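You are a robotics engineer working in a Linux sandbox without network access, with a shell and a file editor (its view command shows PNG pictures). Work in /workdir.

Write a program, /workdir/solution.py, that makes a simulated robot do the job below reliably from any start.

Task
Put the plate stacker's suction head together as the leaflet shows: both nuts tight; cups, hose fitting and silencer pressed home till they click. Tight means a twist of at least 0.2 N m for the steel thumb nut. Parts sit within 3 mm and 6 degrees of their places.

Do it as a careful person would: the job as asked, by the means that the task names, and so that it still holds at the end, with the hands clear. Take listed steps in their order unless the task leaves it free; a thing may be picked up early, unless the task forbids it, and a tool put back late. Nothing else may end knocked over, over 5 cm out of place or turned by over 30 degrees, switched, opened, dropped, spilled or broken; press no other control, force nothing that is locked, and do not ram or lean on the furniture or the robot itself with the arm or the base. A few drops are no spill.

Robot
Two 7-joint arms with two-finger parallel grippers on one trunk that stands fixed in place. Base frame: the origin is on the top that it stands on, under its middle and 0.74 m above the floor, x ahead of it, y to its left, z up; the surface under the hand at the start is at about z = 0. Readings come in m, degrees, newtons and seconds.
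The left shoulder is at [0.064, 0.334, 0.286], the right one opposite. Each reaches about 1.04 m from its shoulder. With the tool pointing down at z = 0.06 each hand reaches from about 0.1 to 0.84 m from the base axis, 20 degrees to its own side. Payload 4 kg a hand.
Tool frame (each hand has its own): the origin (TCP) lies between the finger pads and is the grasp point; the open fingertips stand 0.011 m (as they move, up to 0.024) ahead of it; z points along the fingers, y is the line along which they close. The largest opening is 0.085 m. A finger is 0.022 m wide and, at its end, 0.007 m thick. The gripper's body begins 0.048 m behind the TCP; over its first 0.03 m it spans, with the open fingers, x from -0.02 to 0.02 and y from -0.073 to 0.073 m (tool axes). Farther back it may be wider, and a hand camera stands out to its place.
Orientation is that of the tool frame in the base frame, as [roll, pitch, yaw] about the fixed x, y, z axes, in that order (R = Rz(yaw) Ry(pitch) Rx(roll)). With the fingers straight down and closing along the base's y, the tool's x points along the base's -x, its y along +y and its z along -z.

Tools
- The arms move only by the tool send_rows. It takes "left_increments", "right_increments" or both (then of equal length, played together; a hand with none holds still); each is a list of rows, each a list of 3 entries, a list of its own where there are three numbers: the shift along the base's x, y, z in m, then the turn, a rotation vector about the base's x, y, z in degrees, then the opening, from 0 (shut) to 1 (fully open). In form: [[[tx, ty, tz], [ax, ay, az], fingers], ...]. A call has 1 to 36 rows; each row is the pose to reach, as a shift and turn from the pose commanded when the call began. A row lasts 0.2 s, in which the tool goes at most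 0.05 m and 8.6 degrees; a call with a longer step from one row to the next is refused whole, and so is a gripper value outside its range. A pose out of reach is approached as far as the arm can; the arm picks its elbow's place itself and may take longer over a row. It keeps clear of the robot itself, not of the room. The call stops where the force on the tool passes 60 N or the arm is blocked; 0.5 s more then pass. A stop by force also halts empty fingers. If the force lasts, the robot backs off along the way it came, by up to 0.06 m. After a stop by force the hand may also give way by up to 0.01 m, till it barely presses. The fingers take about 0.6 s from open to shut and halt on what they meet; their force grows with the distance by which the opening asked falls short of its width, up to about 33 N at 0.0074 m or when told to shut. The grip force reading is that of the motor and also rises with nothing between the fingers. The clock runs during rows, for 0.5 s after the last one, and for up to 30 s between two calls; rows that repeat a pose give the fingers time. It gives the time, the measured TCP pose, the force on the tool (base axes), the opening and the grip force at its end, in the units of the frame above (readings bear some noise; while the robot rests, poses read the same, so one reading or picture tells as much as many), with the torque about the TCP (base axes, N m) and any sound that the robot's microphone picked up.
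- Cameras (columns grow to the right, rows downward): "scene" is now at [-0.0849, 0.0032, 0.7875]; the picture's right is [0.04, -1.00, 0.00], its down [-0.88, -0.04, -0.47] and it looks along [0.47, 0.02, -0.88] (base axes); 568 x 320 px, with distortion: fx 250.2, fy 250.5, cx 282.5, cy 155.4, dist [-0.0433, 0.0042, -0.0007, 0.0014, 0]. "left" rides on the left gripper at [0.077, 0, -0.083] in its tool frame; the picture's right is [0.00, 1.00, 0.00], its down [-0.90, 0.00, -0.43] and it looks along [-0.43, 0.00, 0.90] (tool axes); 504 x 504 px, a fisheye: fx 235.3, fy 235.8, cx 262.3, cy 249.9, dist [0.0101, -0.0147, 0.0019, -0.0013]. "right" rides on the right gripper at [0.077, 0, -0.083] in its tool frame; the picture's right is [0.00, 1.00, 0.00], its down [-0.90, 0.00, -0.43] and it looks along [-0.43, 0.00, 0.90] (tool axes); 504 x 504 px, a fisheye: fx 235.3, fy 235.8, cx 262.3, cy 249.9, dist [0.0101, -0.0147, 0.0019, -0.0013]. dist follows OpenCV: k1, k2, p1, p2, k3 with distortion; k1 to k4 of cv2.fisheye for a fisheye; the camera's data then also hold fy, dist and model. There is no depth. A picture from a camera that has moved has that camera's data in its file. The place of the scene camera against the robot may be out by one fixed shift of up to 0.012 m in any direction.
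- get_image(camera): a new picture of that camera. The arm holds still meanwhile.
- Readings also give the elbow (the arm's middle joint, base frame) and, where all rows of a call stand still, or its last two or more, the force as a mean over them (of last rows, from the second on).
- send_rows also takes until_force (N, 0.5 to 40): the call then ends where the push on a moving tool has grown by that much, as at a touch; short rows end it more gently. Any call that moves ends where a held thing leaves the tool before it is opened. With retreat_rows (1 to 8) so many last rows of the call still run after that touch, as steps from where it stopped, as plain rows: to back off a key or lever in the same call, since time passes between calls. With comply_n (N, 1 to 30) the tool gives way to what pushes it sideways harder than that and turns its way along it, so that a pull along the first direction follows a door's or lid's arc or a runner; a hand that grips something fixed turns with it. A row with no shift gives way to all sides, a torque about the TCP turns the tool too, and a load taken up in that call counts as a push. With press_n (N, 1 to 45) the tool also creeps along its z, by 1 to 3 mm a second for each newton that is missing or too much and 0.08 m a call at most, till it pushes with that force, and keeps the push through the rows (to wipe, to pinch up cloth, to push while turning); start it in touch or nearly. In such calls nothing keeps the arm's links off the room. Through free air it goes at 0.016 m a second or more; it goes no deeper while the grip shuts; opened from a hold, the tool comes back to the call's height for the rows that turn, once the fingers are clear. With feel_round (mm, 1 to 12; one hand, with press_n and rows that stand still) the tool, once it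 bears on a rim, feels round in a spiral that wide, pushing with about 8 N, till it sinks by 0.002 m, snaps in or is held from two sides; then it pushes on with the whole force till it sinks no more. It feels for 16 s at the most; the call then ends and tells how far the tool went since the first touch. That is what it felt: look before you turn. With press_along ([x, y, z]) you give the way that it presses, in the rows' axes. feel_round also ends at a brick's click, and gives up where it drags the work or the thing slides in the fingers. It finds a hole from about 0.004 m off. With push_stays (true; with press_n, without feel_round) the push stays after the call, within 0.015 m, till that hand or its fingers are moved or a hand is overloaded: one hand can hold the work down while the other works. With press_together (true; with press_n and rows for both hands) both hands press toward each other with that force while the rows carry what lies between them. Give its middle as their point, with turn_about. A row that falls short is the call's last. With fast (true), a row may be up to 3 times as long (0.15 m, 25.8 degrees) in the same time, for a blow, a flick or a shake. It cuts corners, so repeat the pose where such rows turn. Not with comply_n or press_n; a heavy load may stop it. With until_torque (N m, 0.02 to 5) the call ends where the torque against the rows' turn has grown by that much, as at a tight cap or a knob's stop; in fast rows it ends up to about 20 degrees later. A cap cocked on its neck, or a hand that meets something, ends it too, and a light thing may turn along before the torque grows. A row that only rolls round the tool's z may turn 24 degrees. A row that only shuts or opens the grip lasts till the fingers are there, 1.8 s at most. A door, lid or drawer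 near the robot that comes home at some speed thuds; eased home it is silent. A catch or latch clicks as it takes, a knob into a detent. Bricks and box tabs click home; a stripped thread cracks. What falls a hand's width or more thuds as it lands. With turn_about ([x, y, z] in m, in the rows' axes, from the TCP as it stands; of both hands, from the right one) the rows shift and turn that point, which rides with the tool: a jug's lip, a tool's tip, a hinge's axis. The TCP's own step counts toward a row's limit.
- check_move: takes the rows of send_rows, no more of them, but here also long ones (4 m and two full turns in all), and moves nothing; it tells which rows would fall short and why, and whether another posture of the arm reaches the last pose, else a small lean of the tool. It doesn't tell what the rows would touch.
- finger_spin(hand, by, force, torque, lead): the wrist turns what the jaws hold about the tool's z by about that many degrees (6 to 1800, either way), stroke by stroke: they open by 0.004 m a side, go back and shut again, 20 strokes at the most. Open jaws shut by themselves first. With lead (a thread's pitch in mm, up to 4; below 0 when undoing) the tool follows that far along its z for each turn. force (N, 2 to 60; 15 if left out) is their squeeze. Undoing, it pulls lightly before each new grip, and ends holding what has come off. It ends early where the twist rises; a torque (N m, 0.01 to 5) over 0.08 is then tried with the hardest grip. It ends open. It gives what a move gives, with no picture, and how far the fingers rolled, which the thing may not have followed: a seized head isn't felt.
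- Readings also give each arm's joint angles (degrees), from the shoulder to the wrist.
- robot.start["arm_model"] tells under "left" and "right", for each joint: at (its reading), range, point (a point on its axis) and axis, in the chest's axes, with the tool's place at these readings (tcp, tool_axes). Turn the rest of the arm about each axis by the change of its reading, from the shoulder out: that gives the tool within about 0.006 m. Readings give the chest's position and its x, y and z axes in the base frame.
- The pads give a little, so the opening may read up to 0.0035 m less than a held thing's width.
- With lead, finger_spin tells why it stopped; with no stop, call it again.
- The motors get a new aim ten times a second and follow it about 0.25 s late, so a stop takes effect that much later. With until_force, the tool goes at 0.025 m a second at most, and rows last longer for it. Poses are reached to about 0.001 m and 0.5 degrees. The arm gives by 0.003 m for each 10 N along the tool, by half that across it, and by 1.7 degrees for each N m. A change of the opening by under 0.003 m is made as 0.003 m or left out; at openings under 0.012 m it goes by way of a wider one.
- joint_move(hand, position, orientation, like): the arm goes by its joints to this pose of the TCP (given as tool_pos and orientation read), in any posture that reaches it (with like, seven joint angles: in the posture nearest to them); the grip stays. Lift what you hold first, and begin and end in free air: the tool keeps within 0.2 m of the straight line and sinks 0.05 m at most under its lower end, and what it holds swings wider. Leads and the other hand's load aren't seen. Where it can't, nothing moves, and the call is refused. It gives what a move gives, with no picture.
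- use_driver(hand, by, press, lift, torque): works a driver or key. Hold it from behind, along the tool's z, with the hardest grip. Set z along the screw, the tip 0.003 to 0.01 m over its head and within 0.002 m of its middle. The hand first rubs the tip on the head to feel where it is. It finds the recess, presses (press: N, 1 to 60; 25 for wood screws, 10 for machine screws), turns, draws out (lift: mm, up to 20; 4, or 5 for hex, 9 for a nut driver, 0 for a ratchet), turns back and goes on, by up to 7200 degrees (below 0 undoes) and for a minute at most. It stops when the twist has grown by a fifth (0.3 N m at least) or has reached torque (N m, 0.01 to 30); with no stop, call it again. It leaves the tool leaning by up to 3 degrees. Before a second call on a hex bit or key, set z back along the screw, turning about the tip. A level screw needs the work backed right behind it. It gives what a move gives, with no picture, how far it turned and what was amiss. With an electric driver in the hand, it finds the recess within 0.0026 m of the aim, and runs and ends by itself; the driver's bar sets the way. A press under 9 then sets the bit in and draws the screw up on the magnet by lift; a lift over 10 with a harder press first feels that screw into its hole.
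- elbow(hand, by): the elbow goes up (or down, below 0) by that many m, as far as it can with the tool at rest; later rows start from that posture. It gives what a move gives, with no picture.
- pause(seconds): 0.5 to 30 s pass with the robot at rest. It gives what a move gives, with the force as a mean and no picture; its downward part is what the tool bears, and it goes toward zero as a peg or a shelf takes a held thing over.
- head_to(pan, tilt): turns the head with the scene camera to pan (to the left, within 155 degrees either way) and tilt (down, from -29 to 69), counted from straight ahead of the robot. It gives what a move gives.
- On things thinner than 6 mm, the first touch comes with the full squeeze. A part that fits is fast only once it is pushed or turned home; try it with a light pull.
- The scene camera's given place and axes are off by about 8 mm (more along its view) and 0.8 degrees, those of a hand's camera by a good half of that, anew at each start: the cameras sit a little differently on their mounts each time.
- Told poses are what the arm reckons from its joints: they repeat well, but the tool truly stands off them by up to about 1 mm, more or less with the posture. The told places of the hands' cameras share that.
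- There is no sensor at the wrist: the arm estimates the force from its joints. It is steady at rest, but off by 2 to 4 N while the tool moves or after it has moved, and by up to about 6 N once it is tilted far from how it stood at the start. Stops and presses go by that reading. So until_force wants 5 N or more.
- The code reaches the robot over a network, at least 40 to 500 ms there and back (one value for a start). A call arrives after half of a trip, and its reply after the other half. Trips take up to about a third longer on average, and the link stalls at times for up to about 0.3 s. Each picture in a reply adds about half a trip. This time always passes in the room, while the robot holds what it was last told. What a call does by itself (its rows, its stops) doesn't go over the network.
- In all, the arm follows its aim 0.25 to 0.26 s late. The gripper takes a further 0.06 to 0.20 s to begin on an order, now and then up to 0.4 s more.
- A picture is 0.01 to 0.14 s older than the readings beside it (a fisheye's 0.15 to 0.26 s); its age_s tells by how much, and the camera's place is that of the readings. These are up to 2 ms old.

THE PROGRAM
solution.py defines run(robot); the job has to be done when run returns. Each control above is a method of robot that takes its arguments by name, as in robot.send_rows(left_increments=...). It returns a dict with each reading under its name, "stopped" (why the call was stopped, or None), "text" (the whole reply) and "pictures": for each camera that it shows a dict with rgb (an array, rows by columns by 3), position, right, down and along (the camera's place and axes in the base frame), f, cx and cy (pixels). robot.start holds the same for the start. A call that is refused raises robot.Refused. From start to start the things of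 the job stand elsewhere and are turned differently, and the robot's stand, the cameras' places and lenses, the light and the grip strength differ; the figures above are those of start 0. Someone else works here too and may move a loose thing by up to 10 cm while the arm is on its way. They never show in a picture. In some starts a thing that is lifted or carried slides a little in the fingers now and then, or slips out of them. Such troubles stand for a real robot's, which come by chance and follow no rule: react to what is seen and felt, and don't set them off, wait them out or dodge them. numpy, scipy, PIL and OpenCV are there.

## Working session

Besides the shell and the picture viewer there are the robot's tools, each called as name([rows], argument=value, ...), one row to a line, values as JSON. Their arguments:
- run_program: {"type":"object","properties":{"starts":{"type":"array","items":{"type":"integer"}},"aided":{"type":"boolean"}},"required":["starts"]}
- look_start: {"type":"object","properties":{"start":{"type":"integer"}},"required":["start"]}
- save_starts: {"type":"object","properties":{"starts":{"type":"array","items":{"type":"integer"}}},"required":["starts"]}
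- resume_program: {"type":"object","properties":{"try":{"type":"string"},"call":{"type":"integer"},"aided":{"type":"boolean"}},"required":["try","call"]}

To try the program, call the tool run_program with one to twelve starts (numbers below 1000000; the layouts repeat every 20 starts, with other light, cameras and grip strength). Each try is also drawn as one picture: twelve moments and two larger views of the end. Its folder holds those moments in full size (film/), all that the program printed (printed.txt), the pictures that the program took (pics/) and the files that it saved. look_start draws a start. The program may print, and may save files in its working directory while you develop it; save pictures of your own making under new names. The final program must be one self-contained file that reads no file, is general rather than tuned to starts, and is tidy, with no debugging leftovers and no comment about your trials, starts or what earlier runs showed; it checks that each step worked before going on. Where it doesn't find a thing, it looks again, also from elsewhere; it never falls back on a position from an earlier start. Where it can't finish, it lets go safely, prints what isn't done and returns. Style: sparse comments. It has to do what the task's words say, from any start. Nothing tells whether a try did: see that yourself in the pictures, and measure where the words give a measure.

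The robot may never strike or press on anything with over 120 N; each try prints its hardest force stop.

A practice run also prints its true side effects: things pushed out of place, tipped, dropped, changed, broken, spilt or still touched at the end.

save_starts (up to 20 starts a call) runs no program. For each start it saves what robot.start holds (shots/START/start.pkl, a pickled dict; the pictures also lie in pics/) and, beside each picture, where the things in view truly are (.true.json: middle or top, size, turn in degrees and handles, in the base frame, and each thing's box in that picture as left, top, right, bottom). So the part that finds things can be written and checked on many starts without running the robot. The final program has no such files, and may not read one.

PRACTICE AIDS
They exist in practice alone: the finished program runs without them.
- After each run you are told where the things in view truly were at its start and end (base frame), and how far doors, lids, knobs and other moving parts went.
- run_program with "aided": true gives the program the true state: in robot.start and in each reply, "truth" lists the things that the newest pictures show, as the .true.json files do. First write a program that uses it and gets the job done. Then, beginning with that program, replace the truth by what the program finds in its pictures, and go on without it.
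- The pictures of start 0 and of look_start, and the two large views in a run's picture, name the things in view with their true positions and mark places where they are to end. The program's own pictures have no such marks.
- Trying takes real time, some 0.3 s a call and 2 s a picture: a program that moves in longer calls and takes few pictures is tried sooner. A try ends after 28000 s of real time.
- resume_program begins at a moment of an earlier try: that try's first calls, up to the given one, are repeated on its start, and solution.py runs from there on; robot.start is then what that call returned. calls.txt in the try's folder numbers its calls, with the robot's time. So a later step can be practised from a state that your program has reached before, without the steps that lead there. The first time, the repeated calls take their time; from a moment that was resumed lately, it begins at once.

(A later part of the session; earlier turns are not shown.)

```bash
cd /workdir && cat src/a_geometry.py src/b_kinematics.py src/c_shapes.py
```

```text
"""Assembles the plate stacker's suction head in the order of its leaflet."""
import collections
import contextlib
import functools
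import itertools

import cv2
import numpy as np
from scipy.optimize import least_squares
from scipy.sparse.csgraph import dijkstra
from scipy.spatial.transform import Rotation

MM = 1e-3
EX, EY, EZ = np.eye(3)
CAMERA_AT = np.array([0.077, 0.0, -0.083])
DOWN = np.diag([-1.0, 1.0, -1.0])


class Trouble(Exception):
    """A step did not work out; it may be tried again."""


class Refusal(Trouble):
    """The robot would not make a move."""


class Missing(Trouble):
    """A search of the whole table brought up nothing to take."""


def unit(v):
    v = np.asarray(v, float)
    return v / (np.linalg.norm(v, axis=-1, keepdims=True) + 1e-12)


def turn(vector):
    return Rotation.from_rotvec(vector).as_matrix()


def about_z(degrees):
    return turn(np.radians(degrees) * EZ)


def rotvec(R):
    return Rotation.from_matrix(R).as_rotvec()


def angle(a, b):
    return float(np.degrees(np.arccos(np.clip(unit(a) @ unit(b), -1, 1))))


def attitude(yaw=0.0, tilt=0.0, side=0.0):
    """Tool axes: fingers down, the camera toward the robot; tilt swings the fingers away from the camera."""
    return about_z(yaw) @ turn(np.radians(side) * EX) @ turn(-np.radians(tilt) * EY) @ DOWN


def frame_of(axis):
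    z = unit(axis)
    x = unit(np.cross(EY if abs(z[1]) < 0.9 else EX, z))
    return np.column_stack([x, np.cross(z, x), z])


class Pose:
    def __init__(self, p=(0, 0, 0), R=np.eye(3)):
        self.p, self.R = np.array(p, float), np.array(R, float)

    def __call__(self, points):
        return np.asarray(points, float) @ self.R.T + self.p

    def __mul__(self, other):
        return Pose(self(other.p), self.R @ other.R)

    def inv(self):
        return Pose(-self.p @ self.R, self.R.T)

    def local(self, points):
        return (np.asarray(points, float) - self.p) @ self.R

    def shifted(self, d):
        return Pose(self.p + d, self.R)

    def nudged(self, v):
        """Moved by a shift and a rotation vector in its own axes."""
        return self * Pose(v[:3], turn(v[3:6]))

    @property
    def axis(self):
        return self.R[:, 2]


# ---------------------------------------------------------------- kinematics

def spin(k, a):
    """Rotations by the angles a about axis k (1 is y, 2 is z)."""
    i, j = (k + 1) % 3, (k + 2) % 3
    R = np.zeros(np.shape(a) + (3, 3))
    R[..., k, k] = 1
    R[..., i, i] = R[..., j, j] = np.cos(a)
    R[..., j, i] = np.sin(a)
    R[..., i, j] = -np.sin(a)
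    return R


def wrap(a):
    return (a + np.pi) % (2 * np.pi) - np.pi


class Chain:
    """A shoulder-elbow-wrist arm whose joints turn about z, y, z, y, z, y, z when it stands upright."""
    AXES = (2, 1, 2, 1, 2, 1, 2)

    def __init__(self, model, chest):
        points = np.array(model['point'] + [model['tcp']])
        R, self.links, self.signs = np.eye(3), [], []
        for i, k in enumerate(self.AXES):
            axis = unit(model['axis'][i])
            self.signs.append(np.sign((R @ axis)[k]))
            R = R @ turn(-np.radians(model['at'][i]) * axis)
            self.links.append(R @ (points[i + 1] - points[i]))
        self.signs = np.array(self.signs)
        self.tool = np.diag(np.sign(np.diag(R @ np.array(model['tool_axes']).T)))
        self.foot = points[0] + chest
        self.low, self.high = np.radians(model['range']).T

    def forward(self, q):
        """Joint points with the TCP last, joint axes and tool axes for joint angles of shape (n, 7)."""
        R, points, axes = np.eye(3), [np.tile(self.foot, (len(q), 1))], []
        for i, k in enumerate(self.AXES):
            R = R @ spin(k, self.signs[i] * q[:, i])
            axes.append(R[:, :, k] * self.signs[i])
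            points.append(points[-1] + R @ self.links[i])
        return np.stack(points, 1), np.stack(axes, 1), R @ self.tool

    def pose(self, q):
        points, _, R = self.forward(q[None])
        return Pose(points[0, -1], R[0])

    def track(self, q, p, R, steps=4):
        """Least joint motion from q to the poses (p, R); also tells which were reached."""
        for _ in range(steps):
            points, axes, now = self.forward(q)
            miss = np.concatenate([p - points[:, -1], rotvec(R @ now.transpose(0, 2, 1))], 1)
            J = np.concatenate([np.cross(axes, points[:, -1:] - points[:, :-1]), axes], 2)
            dq = (J @ np.linalg.solve(J.transpose(0, 2, 1) @ J + 1e-5 * np.eye(6), miss[..., None]))[..., 0]
            q = q + np.clip(dq, -0.3, 0.3)
        return q, np.abs(miss).max(1) < 1e-3

    def postures(self, p, R, swivels):
        """Joint angles of shape (poses, variants, 7) for a set of upper-arm rolls and both wrist flips."""
        upper, fore, hand = (sum(link[2] for link in self.links[i:i + 2]) for i in (1, 3, 5))
        reach = p - R[:, :, 2] * hand - self.foot - self.links[0][2] * EZ
        bend = np.arccos(np.clip(((reach ** 2).sum(1) - upper ** 2 - fore ** 2) / (2 * upper * fore), -1, 1))
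        found = []
        for roll in np.radians(swivels):
            vx, vy = fore * np.sin(bend) * np.cos(roll), fore * np.sin(bend) * np.sin(roll)
            out = np.sqrt(np.maximum(reach[:, 0] ** 2 + reach[:, 1] ** 2 - vy ** 2, 1e-6))
            lean = np.arctan2(out, reach[:, 2]) - np.arctan2(vx, upper + fore * np.cos(bend))
            pan = np.arctan2(reach[:, 1], reach[:, 0]) - np.arctan2(vy, out)
            W = (spin(2, pan) @ spin(1, lean) @ spin(2, roll) @ spin(1, bend)).transpose(0, 2, 1) @ R @ self.tool
            for s in (1, -1):
                wrist = [np.arctan2(s * W[:, 1, 2], s * W[:, 0, 2]), s * np.arccos(np.clip(W[:, 2, 2], -1, 1)),
                         np.arctan2(s * W[:, 2, 1], -s * W[:, 2, 0])]
                found.append(np.column_stack([pan, lean, np.full(len(p), roll), bend] + wrist) * self.signs)
        q = np.stack(found, 1)
        n = q.shape[1]
        q, reached = self.track(q.reshape(-1, 7), np.repeat(p, n, 0), np.repeat(R, n, 0))
        return wrap(q).reshape(-1, n, 7), reached.reshape(-1, n)

    def margins(self, q):
        return np.degrees(np.minimum(q - self.low, self.high - q))


# ---------------------------------------------------------------- shapes of the robot and the station

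TABLE, STEEL, DARK, PLEATS, BRASS, BRONZE, BLUE, RED, SHADE, HOLE, PAPER, OTHER = range(12)


class Shape:
    """A box, or a cylinder about its z axis when round. A pad widens it for collision checks."""

    def __init__(self, pose, half, skin=OTHER, round=False, pad=0.0):
        self.pose, self.half, self.skin, self.round, self.pad = pose, np.array(half, float), skin, round, pad

    def placed(self, pose):
        return Shape(pose * self.pose, self.half, self.skin, self.round, self.pad)

    def distance(self, points):
        d = np.abs(self.pose.local(points))
        if self.round:
            d = np.stack([np.hypot(d[..., 0], d[..., 1]), d[..., 2]], -1) - self.half[1:]
        else:
            d = d - self.half
        return np.linalg.norm(np.maximum(d, 0), axis=-1) + np.minimum(d.max(-1), 0) - self.pad

    def hit(self, origin, rays):
        """How far each ray runs before it meets the shape."""
        o, d = self.pose.local(origin), rays @ self.pose.R + 1e-12
        a, b = (-self.half - o) / d, (self.half - o) / d
        near, far = np.minimum(a, b).max(-1), np.maximum(a, b).min(-1)
        if self.round:
            k = d[..., 0] ** 2 + d[..., 1] ** 2
            mid = -(d[..., :2] @ o[:2]) / k
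            span = mid ** 2 - (o[:2] @ o[:2] - self.half[0] ** 2) / k
            root = np.sqrt(np.maximum(span, 0))
            near, far = np.maximum(near, mid - root), np.minimum(far, mid + root)
        return np.where((near < far) & (near > 0), near, np.inf)

    def surface(self, spacing):
        counts = np.ceil(2 * self.half / spacing).astype(int) + 1
        grid = np.stack(np.meshgrid(*[np.linspace(-1, 1, n) for n in counts]), -1).reshape(-1, 3)
        grid = grid[np.abs(grid).max(1) == 1]
        if self.round:
            grid[:, :2] /= np.maximum(np.hypot(grid[:, :1], grid[:, 1:2]), 1)
        return self.pose(grid * self.half)


def block(x, y, z, skin=OTHER, pad=0.0):
    """A box from its ranges in mm."""
    ranges = np.array([x, y, z]) * MM
    return Shape(Pose(ranges.mean(1)), np.ptp(ranges, axis=1) / 2, skin, pad=pad)


def rod(a, b, radius, skin=OTHER, pad=0.0):
    a, b = np.array(a, float), np.array(b, float)
    return Shape(Pose((a + b) / 2, frame_of(b - a)), [radius, radius, np.linalg.norm(b - a) / 2], skin, True, pad)


def top_of(shape):
    return shape.pose.p[2] + np.abs(shape.pose.R[2]) @ shape.half


def clearance(shapes, points, radii=0.0, enough=0.03):
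    """Least gap between the shapes and each set of spheres; points has the shape (sets, spheres, 3)."""
    radii = np.broadcast_to(radii, points.shape[:-1])
    gaps = np.full(points.shape[:-1], enough)
    low, high = points.min((0, 1)), points.max((0, 1))
    for shape in shapes:
        reach = np.abs(shape.pose.R) @ shape.half + shape.pad + enough
        a, b = shape.pose.p - reach, shape.pose.p + reach
        if (a > high + radii.max()).any() or (b < low - radii.max()).any():
            continue
        near = (points[..., 2] - radii < b[2]) & (points[..., 1] + radii > a[1]) & (points[..., 1] - radii < b[1])
        gaps[near] = np.minimum(gaps[near], shape.distance(points[near]) - radii[near])
    return gaps.min(-1)


def fingertip(width):
    """How far the fingertips stand ahead of the TCP."""
    return np.sqrt(0.0575 ** 2 - (width / 2 - 0.0057) ** 2) - 0.033


def gripper_shapes(width):
    """The pads first, then the linkage and the palm, in tool axes."""
    h, tip = width / 2 / MM, fingertip(width) / MM
    swing = 0.8 * (1 - h / 42.5) - 0.13
    crank = (30.6 + 31.8 * np.cos(swing), -83 + 31.8 * np.sin(swing))
    pads = [block((-11, 11), (h, h + 7), (tip - 38, tip)), block((-9, 9), (h + 7, h + 12.5), (tip - 38, tip - 6))]
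    links = [block((-14, 14), (h + 1, h + 16), (tip - 52, tip - 38))]
    knee = (h + 25.5, tip - 50.5)
    for a, b, wide in (((13.2, -77), (h + 7.5, tip - 44), 19.5), (crank, knee, 18), ((h + 9, tip - 41), knee, 14)):
        a, b = np.array([0, *a]) * MM, np.array([0, *b]) * MM
        along = unit(b - a)
        pose = Pose((a + b) / 2, np.column_stack([EX, np.cross(along, EX), along]))
        links.append(Shape(pose, [wide * MM, 0.0065, np.linalg.norm(b - a) / 2 + 0.004]))
    half_turn = Pose(R=about_z(180))
    return (pads + [s.placed(half_turn) for s in pads],
            links + [s.placed(half_turn) for s in links] + [block((-20, 20), (-25, 25), (-100, -48))])


@functools.lru_cache(64)
def gripper_spheres(width):
    pads, links = gripper_shapes(width)
    groups = [(s.surface(0.0056), 0.0) for s in pads] + [(s.surface(0.014), 0.002) for s in links]
    groups += [([(0, y, -0.082) for y in (-0.028, 0.028)], 0.022),
               (circle((0, 0, -0.086), 0.053, 24)[0], 0.002), (circle((0, 0, -0.103), 0.037, 10)[0], 0.017),
               ([(0, 0, -0.138)], 0.054), ([(0, 0, z) for z in np.arange(-0.17, -0.31, -0.022)], 0.044),
               ([(0.084, 0, -0.1)], 0.028), ([(0.053, 0, -0.112)], 0.02),
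               ([(0.056, y, -0.158) for y in (-0.03, 0, 0.03)], 0.027)]
    return np.vstack([g for g, _ in groups]), np.concatenate([np.full(len(g), r) for g, r in groups])


def limb_spheres(points):
    """Spheres along the upper arm and the forearm, from joint points of shape (n, 8, 3)."""
    upper, fore = np.linspace(0.35, 1, 8)[:, None], np.linspace(0.1, 1, 9)[:, None]
    shoulder, elbow, wrist = points[:, 1:2], points[:, 3:4], points[:, 5:6]
    centres = [shoulder * (1 - upper) + elbow * upper, elbow * (1 - fore) + wrist * fore]
    return np.concatenate(centres, 1), np.r_[np.full(8, 0.06), np.linspace(0.06, 0.05, 9)]


POST = [rod((0, 0, 0), (0, 0, 0.09), 0.047, pad=0.005), block((-130, 75), (-28, 28), (86, 107), pad=0.004),
        rod((0, 0, 0.1), (-0.11, 0, 0.8), 0.03, pad=0.01)]
BEHIND_POST = block((-900, -100), (-1, 1), (0, 1200))
UNSEEN = [block((-2000, 2000), (-2000, 2000), (-100, 120)), block((400, 2000), (-2000, 2000), (0, 230)),
          block((650, 2000), (-2000, 2000), (0, 2000))]

# The station in its own frame: the origin is on the table under the middle of the manifold bar.
BAR_TOP = 0.052
PLATE_SEAT = 0.067
PLATE_TOP = 0.073
STUD_TOP = 0.0855
STEM_TOP = 0.1
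BORES = [(x, y) for x in (0.017, -0.017) for y in (0.036, -0.036)]
STUDS = [(0.0, 0.078), (0.0, -0.078)]
AIR_IN, EXHAUST = (0.0, 0.119), (0.0, -0.119)
PLATE_REST = Pose((0.1, 0.26, 0.012), about_z(90))
STEM_RACK = [(0.004, 0.217 + 0.042 * k, 0.006) for k in range(4)]
TABLE_TOP = block((-350, 435), (-610, 610), (-100, 0), TABLE)
PLATE_SHADOW = block((68, 132), (200, 320), (-1, 0.1), STEEL)
FIXTURES = [
    TABLE_TOP,
    block((-400, 480), (620, 2000), (-100, 10)),
    block((475, 600), (-2000, 2000), (-100, 1500)),
    block((-52, 52), (-150, 150), (0, 8), BLUE),
    block((-32, 32), (-135, 135), (8, 52), STEEL),
    block((-64, 24), (196, 364), (0, 32), STEEL), block((-64, 24), (184, 376), (0, 4), STEEL),
    block((-64, 24), (-364, -196), (0, 20), STEEL), block((-64, 24), (-376, -184), (0, 4), STEEL),
    block((68, 132), (200, 208), (0, 12), STEEL), block((68, 132), (312, 320), (0, 12), STEEL),
    block((90, 110), (208, 312), (0, 4), STEEL),
    block((-29, -14), (98, 134), (51, 52.1), PAPER), block((-29, -14), (-134, -98), (51, 52.1), PAPER),
    *[block((-44, 44), (y - 14, y + 14), (8, 38), BLUE) for y in (-99, 99)],
    *[rod((-0.049, y, 0.023), (0.049, y, 0.023), 0.005, STEEL) for y in (-0.099, 0.099)],
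    *[rod((x, y, BAR_TOP), (x, y, top), radius, STEEL)
      for x, y in STUDS for top, radius in ((PLATE_SEAT, 0.008), (STUD_TOP, 0.004))],
    *[rod((x, y, 0.028), (x, y, BAR_TOP + 0.0002), radius, HOLE)
      for places, radius in (([(0, 0)], 0.0115), (BORES, 0.0085), ([AIR_IN, EXHAUST], 0.0053)) for x, y in places],
    *[rod((-0.044, y, 0.006), (-0.044, y, 0.0322), 0.0085, HOLE) for _, y, _ in STEM_RACK],
]


def leaflet_shapes(pose, spare=0.0):
    """The leaflet and the stand behind it; pose is the middle of its lower edge."""
    face = pose * Pose(R=turn(np.radians(30) * EY))
    half = 210 + spare / MM
    return [block((0, 150), (-half, half), (0, 300), PAPER, 0.006 + spare).placed(face)]
```

```bash
cd /workdir && cat src/d_camera.py src/e1_station.py src/e2_parts.py
```

```text
# ---------------------------------------------------------------- pictures

def camera_pose(picture):
    u, _, vt = np.linalg.svd(np.column_stack([picture['right'], picture['down'], picture['along']]))
    return Pose(picture['position'], u @ vt)


def sample(image, uv):
    flat = np.asarray(uv, np.float32).reshape(-1, 2)
    grid = np.zeros((len(flat) // 1024 * 1024 + 1024, 2), np.float32)
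    grid[:len(flat)] = flat
    values = cv2.remap(image, grid.reshape(-1, 1024, 2), None, cv2.INTER_LINEAR)
    return values.reshape((-1,) + image.shape[2:])[:len(flat)].reshape(np.shape(uv)[:-1] + image.shape[2:])


class View:
    """A picture with the pose of its camera; for a hand's camera also the tool's pose and opening."""

    def __init__(self, picture, cam, tool=None, width=0.0, robot=()):
        self.cam, self.tool, self.width, self.robot = cam, tool, width, list(robot)
        self.rgb = cv2.GaussianBlur(np.asarray(picture['rgb'], np.float32), (0, 0), 0.6)
        self.f = np.array([picture['f'], picture.get('fy', picture['f'])])
        self.centre = np.array([picture['cx'], picture['cy']])
        self.k = np.array(picture.get('dist', np.zeros(5)), float)
        self.fisheye = picture.get('model') == 'fisheye'

    def bend(self, theta):
        t, k = theta ** 2, self.k
        return 1 + t * (k[0] + t * (k[1] + t * (k[2] + t * k[3])))

    def project(self, points, cam=None):
        q = (cam or self.cam).local(points)
        if self.fisheye:
            r = np.hypot(q[..., :1], q[..., 1:2]) + 1e-12
            theta = np.minimum(np.arctan2(r, q[..., 2:]), 1.5)
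            return q[..., :2] / r * theta * self.bend(theta) * self.f + self.centre
        xy = np.clip(q[..., :2] / np.maximum(q[..., 2:], 1e-3), -2, 2)
        r2 = (xy ** 2).sum(-1, keepdims=True)
        return xy * (1 + r2 * (self.k[0] + r2 * self.k[1])) * self.f + self.centre

    def rays(self, uv):
        xy = (np.asarray(uv, float) - self.centre) / self.f
        r = theta = np.linalg.norm(xy, axis=-1, keepdims=True) + 1e-12
        for _ in range(4):
            theta = r / self.bend(theta)
        return np.concatenate([xy / r * np.sin(theta), np.cos(theta)], -1) @ self.cam.R.T

    def inside(self, uv, margin=6):
        size = np.array(self.rgb.shape[1::-1])
        framed = ((uv > margin) & (uv < size - margin)).all(-1)
        return framed & (np.linalg.norm(uv - self.centre, axis=-1) < 250 - margin) if self.fisheye else framed

    def in_sight(self, points, shapes, slack=0.0015):
        """Which points show in the picture with neither the robot nor one of the shapes before them."""
        away = points - self.cam.p
        far = np.linalg.norm(away, axis=-1)
        seen = self.inside(self.project(points))
        for shape in self.robot + list(shapes):
            seen &= shape.hit(self.cam.p, away / far[..., None]) > far - slack
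        return seen

    def normals(self, points, tangents):
        uv = self.project(points)
        along = unit(self.project(points + 1e-4 * tangents) - uv)
        return uv, along[:, ::-1] * (1, -1)

    def steps(self, uv, normal, offsets):
        """Colour change per pixel across a line, at offsets along its normal."""
        along = normal[:, ::-1] * (-1, 1)
        at = uv[:, None] + offsets[:, None] * normal[:, None]
        change = sum(sample(self.rgb, at + 0.6 * normal[:, None] + s * along[:, None])
                     - sample(self.rgb, at - 0.6 * normal[:, None] + s * along[:, None]) for s in (-0.8, 0, 0.8))
        return np.linalg.norm(change, axis=-1) / 3.6

    def edges(self, points, tangents, reach):
        """The picture's edge next to each point of an outline: its pixel, its normal and whether there is one."""
        uv, normal = self.normals(points, tangents)
        offsets = np.arange(-reach - 0.5, reach + 0.6, 0.25)
        g = self.steps(uv, normal, offsets)
        peak = (g[:, 1:-1] >= g[:, :-2]) & (g[:, 1:-1] > g[:, 2:])
        worth = peak * np.sqrt(g[:, 1:-1]) * np.exp(-0.7 * (offsets[1:-1] / reach) ** 2)
        i, k = np.arange(len(g)), worth.argmax(1) + 1
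        a, b, c = g[i, k - 1], g[i, k], g[i, k + 1]
        offset = offsets[k] + 0.125 * np.clip((a - c) / (a - 2 * b + c - 1e-9), -1, 1)
        return uv + offset[:, None] * normal, normal, (worth.max(1) > 0) & (b > 4)


def circle(centre, radius, n):
    a = (np.arange(n) + 0.5) * 2 * np.pi / n
    return np.c_[radius * np.cos(a), radius * np.sin(a), 0 * a] + centre, np.c_[-np.sin(a), np.cos(a), 0 * a]


def stroke(a, b, n):
    a, b = np.array(a, float), np.array(b, float)
    return a + (np.arange(n)[:, None] + 0.5) / n * (b - a), np.tile(unit(b - a), (n, 1))


def rectangle(hx, hy, z, spacing=0.008):
    corners = np.array([(-hx, -hy, z), (hx, -hy, z), (hx, hy, z), (-hx, hy, z)])
    return [stroke(a, b, int(np.linalg.norm(b - a) / spacing)) for a, b in zip(corners, np.roll(corners, -1, 0))]


def joined(curves):
    return np.vstack([c[0] for c in curves]), np.vstack([c[1] for c in curves])


def bar_outline(bores=True):
    curves = rectangle(0.03175, 0.135, BAR_TOP) + rectangle(0.052, 0.15, 0.0078, 0.012)
    curves += [circle((x, y, BAR_TOP), 0.00525, 16) for x, y in (AIR_IN, EXHAUST)]
    if bores:
        curves += [circle((0, 0, BAR_TOP), 0.0114, 28)] + [circle((x, y, BAR_TOP), 0.00837, 20) for x, y in BORES]
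    return joined(curves)


def fit_edges(views, place, outlines, start, spread, reaches=(3, 2, 1.5), prior=None):
    """Fits parameters so that the outlines fall on the pictures' edges.

    place(v, i) gives the outline's pose and the camera's pose for view i, outlines(v, i) its visible points and
    tangents. spread holds the parameters' standard deviations about prior. Returns them and the share that fits.
    """
    v, spread = np.array(start, float), np.array(spread, float)
    prior = v.copy() if prior is None else prior
    share = 0.0
    for reach in reaches:
        matches, total = [], 0
        for i, view in enumerate(views):
            pose, cam = place(v, i)
            points, tangents = outlines(v, i)
            if len(points):
                seen = view.cam * cam.inv() * pose
                uv, normal, found = view.edges(seen(points), tangents @ seen.R.T, reach)
                matches.append((i, points[found], uv[found], normal[found]))
                total += len(points)
        if sum(len(m[1]) for m in matches) < 8:
            return v, 0.0

        def misses(u):
            gaps = []
            for i, points, uv, normal in matches:
                pose, cam = place(u, i)
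                gaps.append(((views[i].project(pose(points), cam) - uv) * normal).sum(1))
            return np.concatenate(gaps)

        scale = max(0.35, reach / 4)
        for _ in range(3):
            r = misses(v)
            J = np.column_stack([(misses(v + 1e-6 * e) - r) / 1e-6 for e in np.eye(len(v))])
            weighted = J.T / (1 + (r / scale) ** 2) / 0.7 ** 2
            v = v - np.linalg.solve(weighted @ J + np.diag(spread ** -2), weighted @ r + (v - prior) / spread ** 2)
        share = (np.abs(misses(v)) < 0.8).sum() / total
    return v, share


# ---------------------------------------------------------------- finding the station

def rough_station(view):
    """Matches the blue plate, the grey bar on it and the table around it in a top view of the scene picture."""
    cell = 0.004
    x, y = np.meshgrid(np.arange(-0.1, 0.8, cell), np.arange(-0.8, 0.8, cell), indexing='ij')
    layers = []
    for z in (0.008, BAR_TOP):
        rgb = sample(view.rgb, view.project(np.stack([x, y, np.full_like(x, z)], -1))) + 8
        layers.append(np.log(rgb[..., 2] / rgb[..., 0]))
    table = np.median(layers[0][(np.abs(x - 0.25) < 0.2) & (np.abs(y) < 0.35)])
    low, high = (layer - table for layer in layers)
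    blue, plain, grey = low > 0.8, np.abs(low) < 0.12, (high > 0.15) & (high < 0.7)
    u, v = np.meshgrid(np.arange(-50, 51) * cell, np.arange(-50, 51) * cell, indexing='ij')
    best, found = 1.6, None
    for yaw in range(-30, 31, 2):
        a, b, _ = np.moveaxis(np.stack([u, v, 0 * u], -1) @ about_z(yaw), -1, 0)
        zones = ((blue, (a > -0.052) & (a < -0.032) & (np.abs(b) < 0.15)),
                 (grey, (np.abs(a) < 0.03) & (np.abs(b) < 0.135)),
                 (plain, ((a > -0.075) & (a < -0.056) & (np.abs(b) < 0.15))
                  | ((np.abs(a + 0.01) < 0.05) & (np.abs(np.abs(b) - 0.165) < 0.012))))
        shares = [cv2.filter2D(mask.astype(np.float32), -1, np.float32(zone / zone.sum())) for mask, zone in zones]
        score = np.where(shares[0] > 0.4, sum(shares), 0)
        i = np.unravel_index(score.argmax(), score.shape)
        if score[i] > best:
            best, found = score[i], Pose((x[i], y[i], 0), about_z(yaw))
    return found


def match_outline(view, pose, outline, shifts, yaws):
    """The pose, among shifted and turned ones, whose outline lies on the strongest edges."""
    points, tangents = outline
    best, found = -1.0, pose
    for yaw in yaws:
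        turned = Pose(pose.p, about_z(yaw) @ pose.R)
        world = turned(points)
        _, normal = view.normals(world, tangents @ turned.R.T)
        uv = view.project(world + shifts[:, None])
        change = np.linalg.norm(sample(view.rgb, uv + 1.5 * normal) - sample(view.rgb, uv - 1.5 * normal), axis=-1)
        score = (np.minimum(change, 50) * view.inside(uv)).mean(1)
        if score.max() > best:
            best, found = score.max(), turned.shifted(shifts[score.argmax()])
    return found


def grid(reach, step, heights=(0.0,)):
    side = np.arange(-reach, reach + step / 2, step)
    return np.array(list(itertools.product(side, side, heights)))


def station_edges(view, pose, outline, shapes=()):
    points, tangents = outline
    seen = view.in_sight(pose(points), [s.placed(pose) for s in FIXTURES] + list(shapes))
    return points[seen], tangents[seen]


def fit_mount(views, mount, station):
    """The camera's pose on the hand and the bar's pose that agree best with all views."""
    outline = bar_outline()
    bar = match_outline(views[0], station, outline, grid(0.045, 0.0018), np.arange(-4, 4.1, 1))
    loose = []
    for view in views:
        rough = match_outline(view, bar, outline, grid(0.015, 0.0015, (-0.006, -0.002, 0.002, 0.006)), (-1, 0, 1))
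        visible = station_edges(view, rough, outline)
        v, _ = fit_edges([view], lambda v, i: (rough.nudged(v), view.cam), lambda v, i: visible, np.zeros(6),
                         [0.01] * 3 + [0.02] * 3, (4, 3, 2))
        loose.append(rough.nudged(v))

    def place(v, i):
        tool = views[i].tool.shifted(v[10 + 3 * i:13 + 3 * i])
        return Pose(bar.p + v[6:9], turn(v[9] * EZ) @ bar.R), tool * mount.nudged(v)

    def disagreement(v):
        corners = np.array([(x, y, BAR_TOP) for x in (-0.03, 0.03) for y in (-0.1, 0.1)])
        gaps = [cam.local(pose(corners)) - view.cam.local(seen(corners))
                for (pose, cam), view, seen in zip((place(v, i) for i in range(len(views))), views, loose)]
        return np.r_[np.ravel(gaps) / 0.0005, (v - prior) / spread]

    spread = np.array([0.006] * 3 + [0.012] * 3 + [0.02, 0.02, 0.0007, 0.1] + [0.0002] * 3 * len(views))
    prior = np.zeros(len(spread))
    prior[8] = -bar.p[2]
    v = least_squares(disagreement, prior, x_scale=spread, loss='soft_l1').x
    visible = [station_edges(view, seen, outline) for view, seen in zip(views, loose)]
    v, share = fit_edges(views, place, lambda v, i: visible[i], v, spread, (2.5, 1.5, 1.5), prior)
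    return mount.nudged(v), place(v, 0)[0], share


# ---------------------------------------------------------------- the parts

class Grasp:
    """The tool's pose in a part's frame and the part's width between the pads."""

    def __init__(self, tool, width, cost=0.0):
        self.tool, self.width, self.cost, self.short = tool, width, cost, 0.0
        self.corners = tool([(a, b * (width / 2 + 0.007), fingertip(width)) for a in (-0.011, 0.011) for b in (-1, 1)])
        self.low = self.corners[:, 2].min()


def tool_at(R, height, width, x, depth):
    """The tool's pose that has this height of a part's axis depth mm into the pads and x mm off their middle."""
    return Pose(height * EZ - R @ (x * MM, 0, fingertip(width) - depth * MM), R)


def between_pads(tool, width, heights):
    line = tool.local(heights[:, None] * EZ)
    return (np.abs(line[:, 0]) < 0.0105) & (line[:, 2] < fingertip(width) - 0.0005)


class Kind:
    """A turned part. Its outline lists (radius, height, skin up to the next point) in mm from foot to top.

    To seat it, the pads take it at one of the tilts between the heights of zone and stay above floor.
    In its seat it is sunk that deep. A soft part gives under each pad.
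    """
    rolls = range(0, 360, 15)

    def __init__(self, name, outline, zone, width, sunk=0, floor=-99, bore=0, give=0,
                 tilts=(0, 15, -15, 30, -30, 40, 50, 60, -45, -60)):
        self.name, self.zone, self.width, self.tilts = name, np.array(zone) * MM, width * MM, tilts
        self.sunk, self.floor, self.bore, self.give = sunk * MM, floor * MM, bore * MM, give * MM
        self.outline = np.array(outline)[:, :2] * MM
        self.length = self.outline[-1, 1]
        skins = [point[2] for point in outline]
        self.sections = [(a, b, skin) for a, b, skin in zip(self.outline, self.outline[1:], skins) if b[1] > a[1]]
        self.body = [rod(a[1] * EZ, b[1] * EZ, max(a[0], b[0]), skin) for a, b, skin in self.sections]
        self.core = [rod(a[1] * EZ, b[1] * EZ, min(a[0], b[0]) - 0.0002) for a, b, _ in self.sections]
        self.pieces = np.array([np.vstack([circle(z * EZ, r, 16)[0] for r, z in (a, b)]) for a, b, _ in self.sections])

    @property
    def size(self):
        """How far it reaches from its middle."""
        return np.linalg.norm(self.pieces - self.length / 2 * EZ, axis=-1).max()

    def rests(self):
        """The ways it can rest on a level top, as poses about its middle."""
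        r, z = self.outline.T
        centre = np.average((z[1:] + z[:-1]) / 2, weights=(r[1:] + r[:-1]) ** 2 * np.diff(z))
        pitches = np.radians(np.arange(-25, 25.1, 0.5))
        pitch = min(pitches, key=lambda a: (r * np.cos(a) - (z - centre) * np.sin(a)).max())
        lying = [about_z(yaw) @ (np.cos(pitch), 0, np.sin(pitch)) for yaw in range(0, 360, 15)]
        return [self.resting(frame_of(axis)) for axis in (EZ, -EZ, *lying)]

    def steady_rests(self):
        """The upright and the lying rests in which it may be set down."""
        upright = [rest for rest in self.rests() if rest.axis[2] > 0.9 and self.outline[0, 0] > 0.006]
        lying = [rest for rest in self.rests() if abs(rest.axis[2]) < 0.9]
        return upright[::3], lying[::2]

    def tipped(self, rest):
        """The pose, on the way from standing on its head, from which it falls into a lying rest."""
        return self.resting(frame_of(unit(rest.axis * (1, 1, 0)) - 0.3 * EZ))

    def resting(self, R):
        pose = Pose(-R[:, 2] * self.length / 2, R)
        r, z = self.outline.T
        return pose.shifted(-(pose.p[2] + z * R[2, 2] - r * np.hypot(*R[:2, 2])).min() * EZ)

    def edges(self, eye):
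        """Rims and side outlines as seen from eye, in the part's own frame."""
        curves = [circle(z * EZ, r, int(r / 0.0003)) for r, z in self.outline]
        curves += [circle(z * EZ, self.bore, 14) for z in (0, self.length) if self.bore]
        for (r0, z0), (r1, z1), _ in self.sections:
            cosine = (r0 + (r1 - r0) / (z1 - z0) * (eye[2] - z0)) / np.hypot(*eye[:2])
            for side in (1, -1) if abs(cosine) < 0.9 and z1 - z0 > 0.003 else ():
                out = turn(side * np.arccos(cosine) * EZ) @ unit(eye * (1, 1, 0))
                curves.append(stroke(r0 * out + z0 * EZ, r1 * out + z1 * EZ, int((z1 - z0) / 0.0015)))
        return joined(curves)

    @functools.cache
    def seating_grasps(self):
        """Per tilt a list of grasps across the zone, best first. Some have to let go short of the seat."""
        choices, span = [], np.ptp(self.zone)
        for tilt in self.tilts:
            found = []
            for x, depth in itertools.product(range(-10, 11, 2), range(15)):
                grasp = Grasp(tool_at(attitude(0, tilt), self.zone.mean(), self.width, x, depth), self.width)
                contact = between_pads(grasp.tool, self.width, np.linspace(*self.zone, 40)).mean() * span
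                grasp.short = max(0.0, self.sunk + 0.0012 - grasp.low)
                grasp.cost = ((tilt / 50) ** 2 * (1 if tilt > 0 else 1.6) + abs(tilt) / 50 + abs(x) / 20 + depth / 1000
                              + grasp.short / 0.008 + 2 * (1 - min(1.0, contact / min(span - 0.002, 0.018))))
                firm = contact > min(0.007, 0.7 * span)
                if firm and grasp.low > self.floor and grasp.short <= max(0.6 * self.sunk, 0):
                    found.append(grasp)
            choices.append(sorted(found, key=lambda grasp: grasp.cost))
        return choices

    @functools.cache
    def staging_grasps(self):
        """Lists of grasps anywhere across the part or on its ends, for setting it down again."""
        choices, heights = [], np.arange(0.0005, self.length, 0.001)
        radii = np.interp(heights, self.outline[:, 1], self.outline[:, 0])
        skin = np.vstack([circle(z * EZ, r, 24)[0] for r, z in zip(radii, heights)])
        for tilt, height in itertools.product((0, *range(30, 151, 15), *range(-30, -151, -30)), heights[3::4]):
            R, found = attitude(0, tilt), []
            for x, depth in itertools.product((0, 6, -6) if self.length < 0.025 else (0,), range(10, 0, -1)):
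                held = radii[between_pads(tool_at(R, height, self.width, x, depth), self.width, heights)]
                contact, width = (held > held.max() - 0.001 - self.give).sum(), 2 * held.max()
                tool = tool_at(R, height, width, x, depth)
                aside, across, ahead = tool.local(skin).T
                widest = across[(np.abs(aside) < 0.0118) & (ahead < fingertip(width) + 0.0008)].max()
                if contact > 5 and widest < width / 2 + 0.0006 + self.give:
                    cost = (2 * (1 - min(1.0, contact / 9)) + 100 * (self.width - width)
                            + 20 * abs(height - self.zone.mean()))
                    found.append(Grasp(tool, width, max(cost, 0) + 0.01 * abs(depth - 6) + 0.04 * abs(x)))
            choices.append(sorted(found, key=lambda grasp: grasp.cost))
        for x in (0, 6, -6):
            R = attitude(0, 90) @ about_z(90)
            tools = [tool_at(R, self.length / 2, self.length, x, depth) for depth in range(8, 1, -1)]
            choices.append([Grasp(tool, self.length, 1.2 + abs(x) / 10) for tool in tools])
        return choices


class Plate(Kind):
    rolls = (0, 180)

    def __init__(self):
        super().__init__('keeper plate', [(28, 0, STEEL), (28, 6, STEEL)], zone=(0, 6), width=56, sunk=-8, tilts=(0,))
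        self.body = self.core = [block((-94, 94), (-28, 28), (0, 6), DARK)]
        self.pieces = np.array([block((x, x + 47), (-28, 28), (0, 6)).surface(1) for x in range(-94, 94, 47)])
        self.sections = self.sections * len(self.pieces)

    def rests(self):
        return [Pose(R=about_z(yaw)) for yaw in range(0, 180, 5)]

    @functools.cache
    def staging_grasps(self):
        def grasp(x, depth):
            tool = tool_at(attitude(), self.length / 2, self.width, x, depth)
            return Grasp(tool, self.width, abs(x) / 100 + 1 - depth / 2)
        return [[grasp(x, depth) for depth in (2, 1, 0)] for x in range(-75, 76, 25)]

    def edges(self, eye):
        top = self.length * (eye[2] > 0)
        holes = [circle((y, x, top), r, 18) for places, r in ((BORES, 0.00575), (STUDS, 0.0045)) for x, y in places]
        return joined(rectangle(0.094, 0.028, top, 0.004) + holes)


FILTER = Kind('dust filter', [(9.5, 0, DARK), (11, 2, DARK), (11, 4, PLEATS), (11, 28, DARK), (11, 38, DARK)],
              zone=(26, 38), width=22, sunk=24)
BUSH = Kind('guide bush', [(8, 0, BRASS), (8, 23, BRASS), (11, 23, BRASS), (11, 32, BRASS)],
            zone=(23, 32), width=22, sunk=23, bore=4.4)
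STEM = Kind('plunger stem', [(4, 0, STEEL), (4, 26, STEEL), (8, 26, STEEL), (8, 30, STEEL), (5, 30, STEEL),
                             (5, 55, STEEL), (3.25, 55, STEEL), (3.25, 65, STEEL)],
            zone=(33, 55), width=10, sunk=26, floor=32)
NUT = Kind('thumb nut', [(8, 0, STEEL), (8, 4, STEEL), (12.7, 4, STEEL), (12.7, 15, STEEL)],
           zone=(4, 15), width=25, bore=4, tilts=(0,))
CUP = Kind('suction cup', [(8, 0, RED), (8, 9, RED), (12, 13, RED), (10, 17, RED), (14, 22, RED)],
           zone=(12, 22), width=28, give=5, tilts=(0,))
FITTING = Kind('hose fitting', [(5, 0, STEEL), (5, 12.5, STEEL), (7.5, 12.5, STEEL), (7.5, 21, BLUE), (8.3, 21, BLUE),
                                (8.3, 37, BLUE)], zone=(21, 37), width=16.6, sunk=12.5)
SILENCER = Kind('silencer', [(5, 0, BRASS), (5, 12.5, BRASS), (8, 12.5, BRASS), (8, 24, BRONZE), (7.5, 24, BRONZE),
                             (4.5, 44, BRONZE)], zone=(12.5, 24), width=16, sunk=12.5)
PLATE = Plate()
STOCK = {FILTER: 1, BUSH: 4, STEM: 4, PLATE: 1, NUT: 2, CUP: 4, FITTING: 1, SILENCER: 1}
GREY = [NUT, FILTER, STEM]
ALIKE = {kind: kinds for kinds in ([BUSH, SILENCER], GREY, [CUP], [FITTING], [PLATE]) for kind in kinds}


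class Part:
    """Its pose has the origin at the middle of the foot and z toward the top.

    A sure part needs no closer look, a fixed one counts as scenery, and one that is askew leans on something.
    """

    def __init__(self, kind, pose, sure=False):
        self.kind, self.pose, self.sure = kind, pose, sure
        self.range, self.fixed, self.askew = np.inf, False, False

    @property
    def middle(self):
        return self.pose(self.kind.length / 2 * EZ)

    @property
    def upright(self):
        return self.pose.axis[2] > 0.95

    @property
    def racked(self):
        return self.kind is STEM and self.upright and self.sure

    @property
    def grounded(self):
        """Its pose, raised where a measurement has put it into the table."""
        return self.pose.shifted(-min(self.pose(self.kind.pieces)[..., 2].min(), 0) * EZ)

    def shapes(self):
        return [shape.placed(self.pose) for shape in self.kind.body]

    def surface(self, spacing):
        return np.vstack([shape.surface(spacing) for shape in self.shapes()])

    def moved(self, v):
        """The pose after a shift and a turn about the part's middle."""
        R = turn(v[3:6])
        return Pose(self.middle + v[:3] + R @ (self.pose.p - self.middle), R @ self.pose.R)
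```

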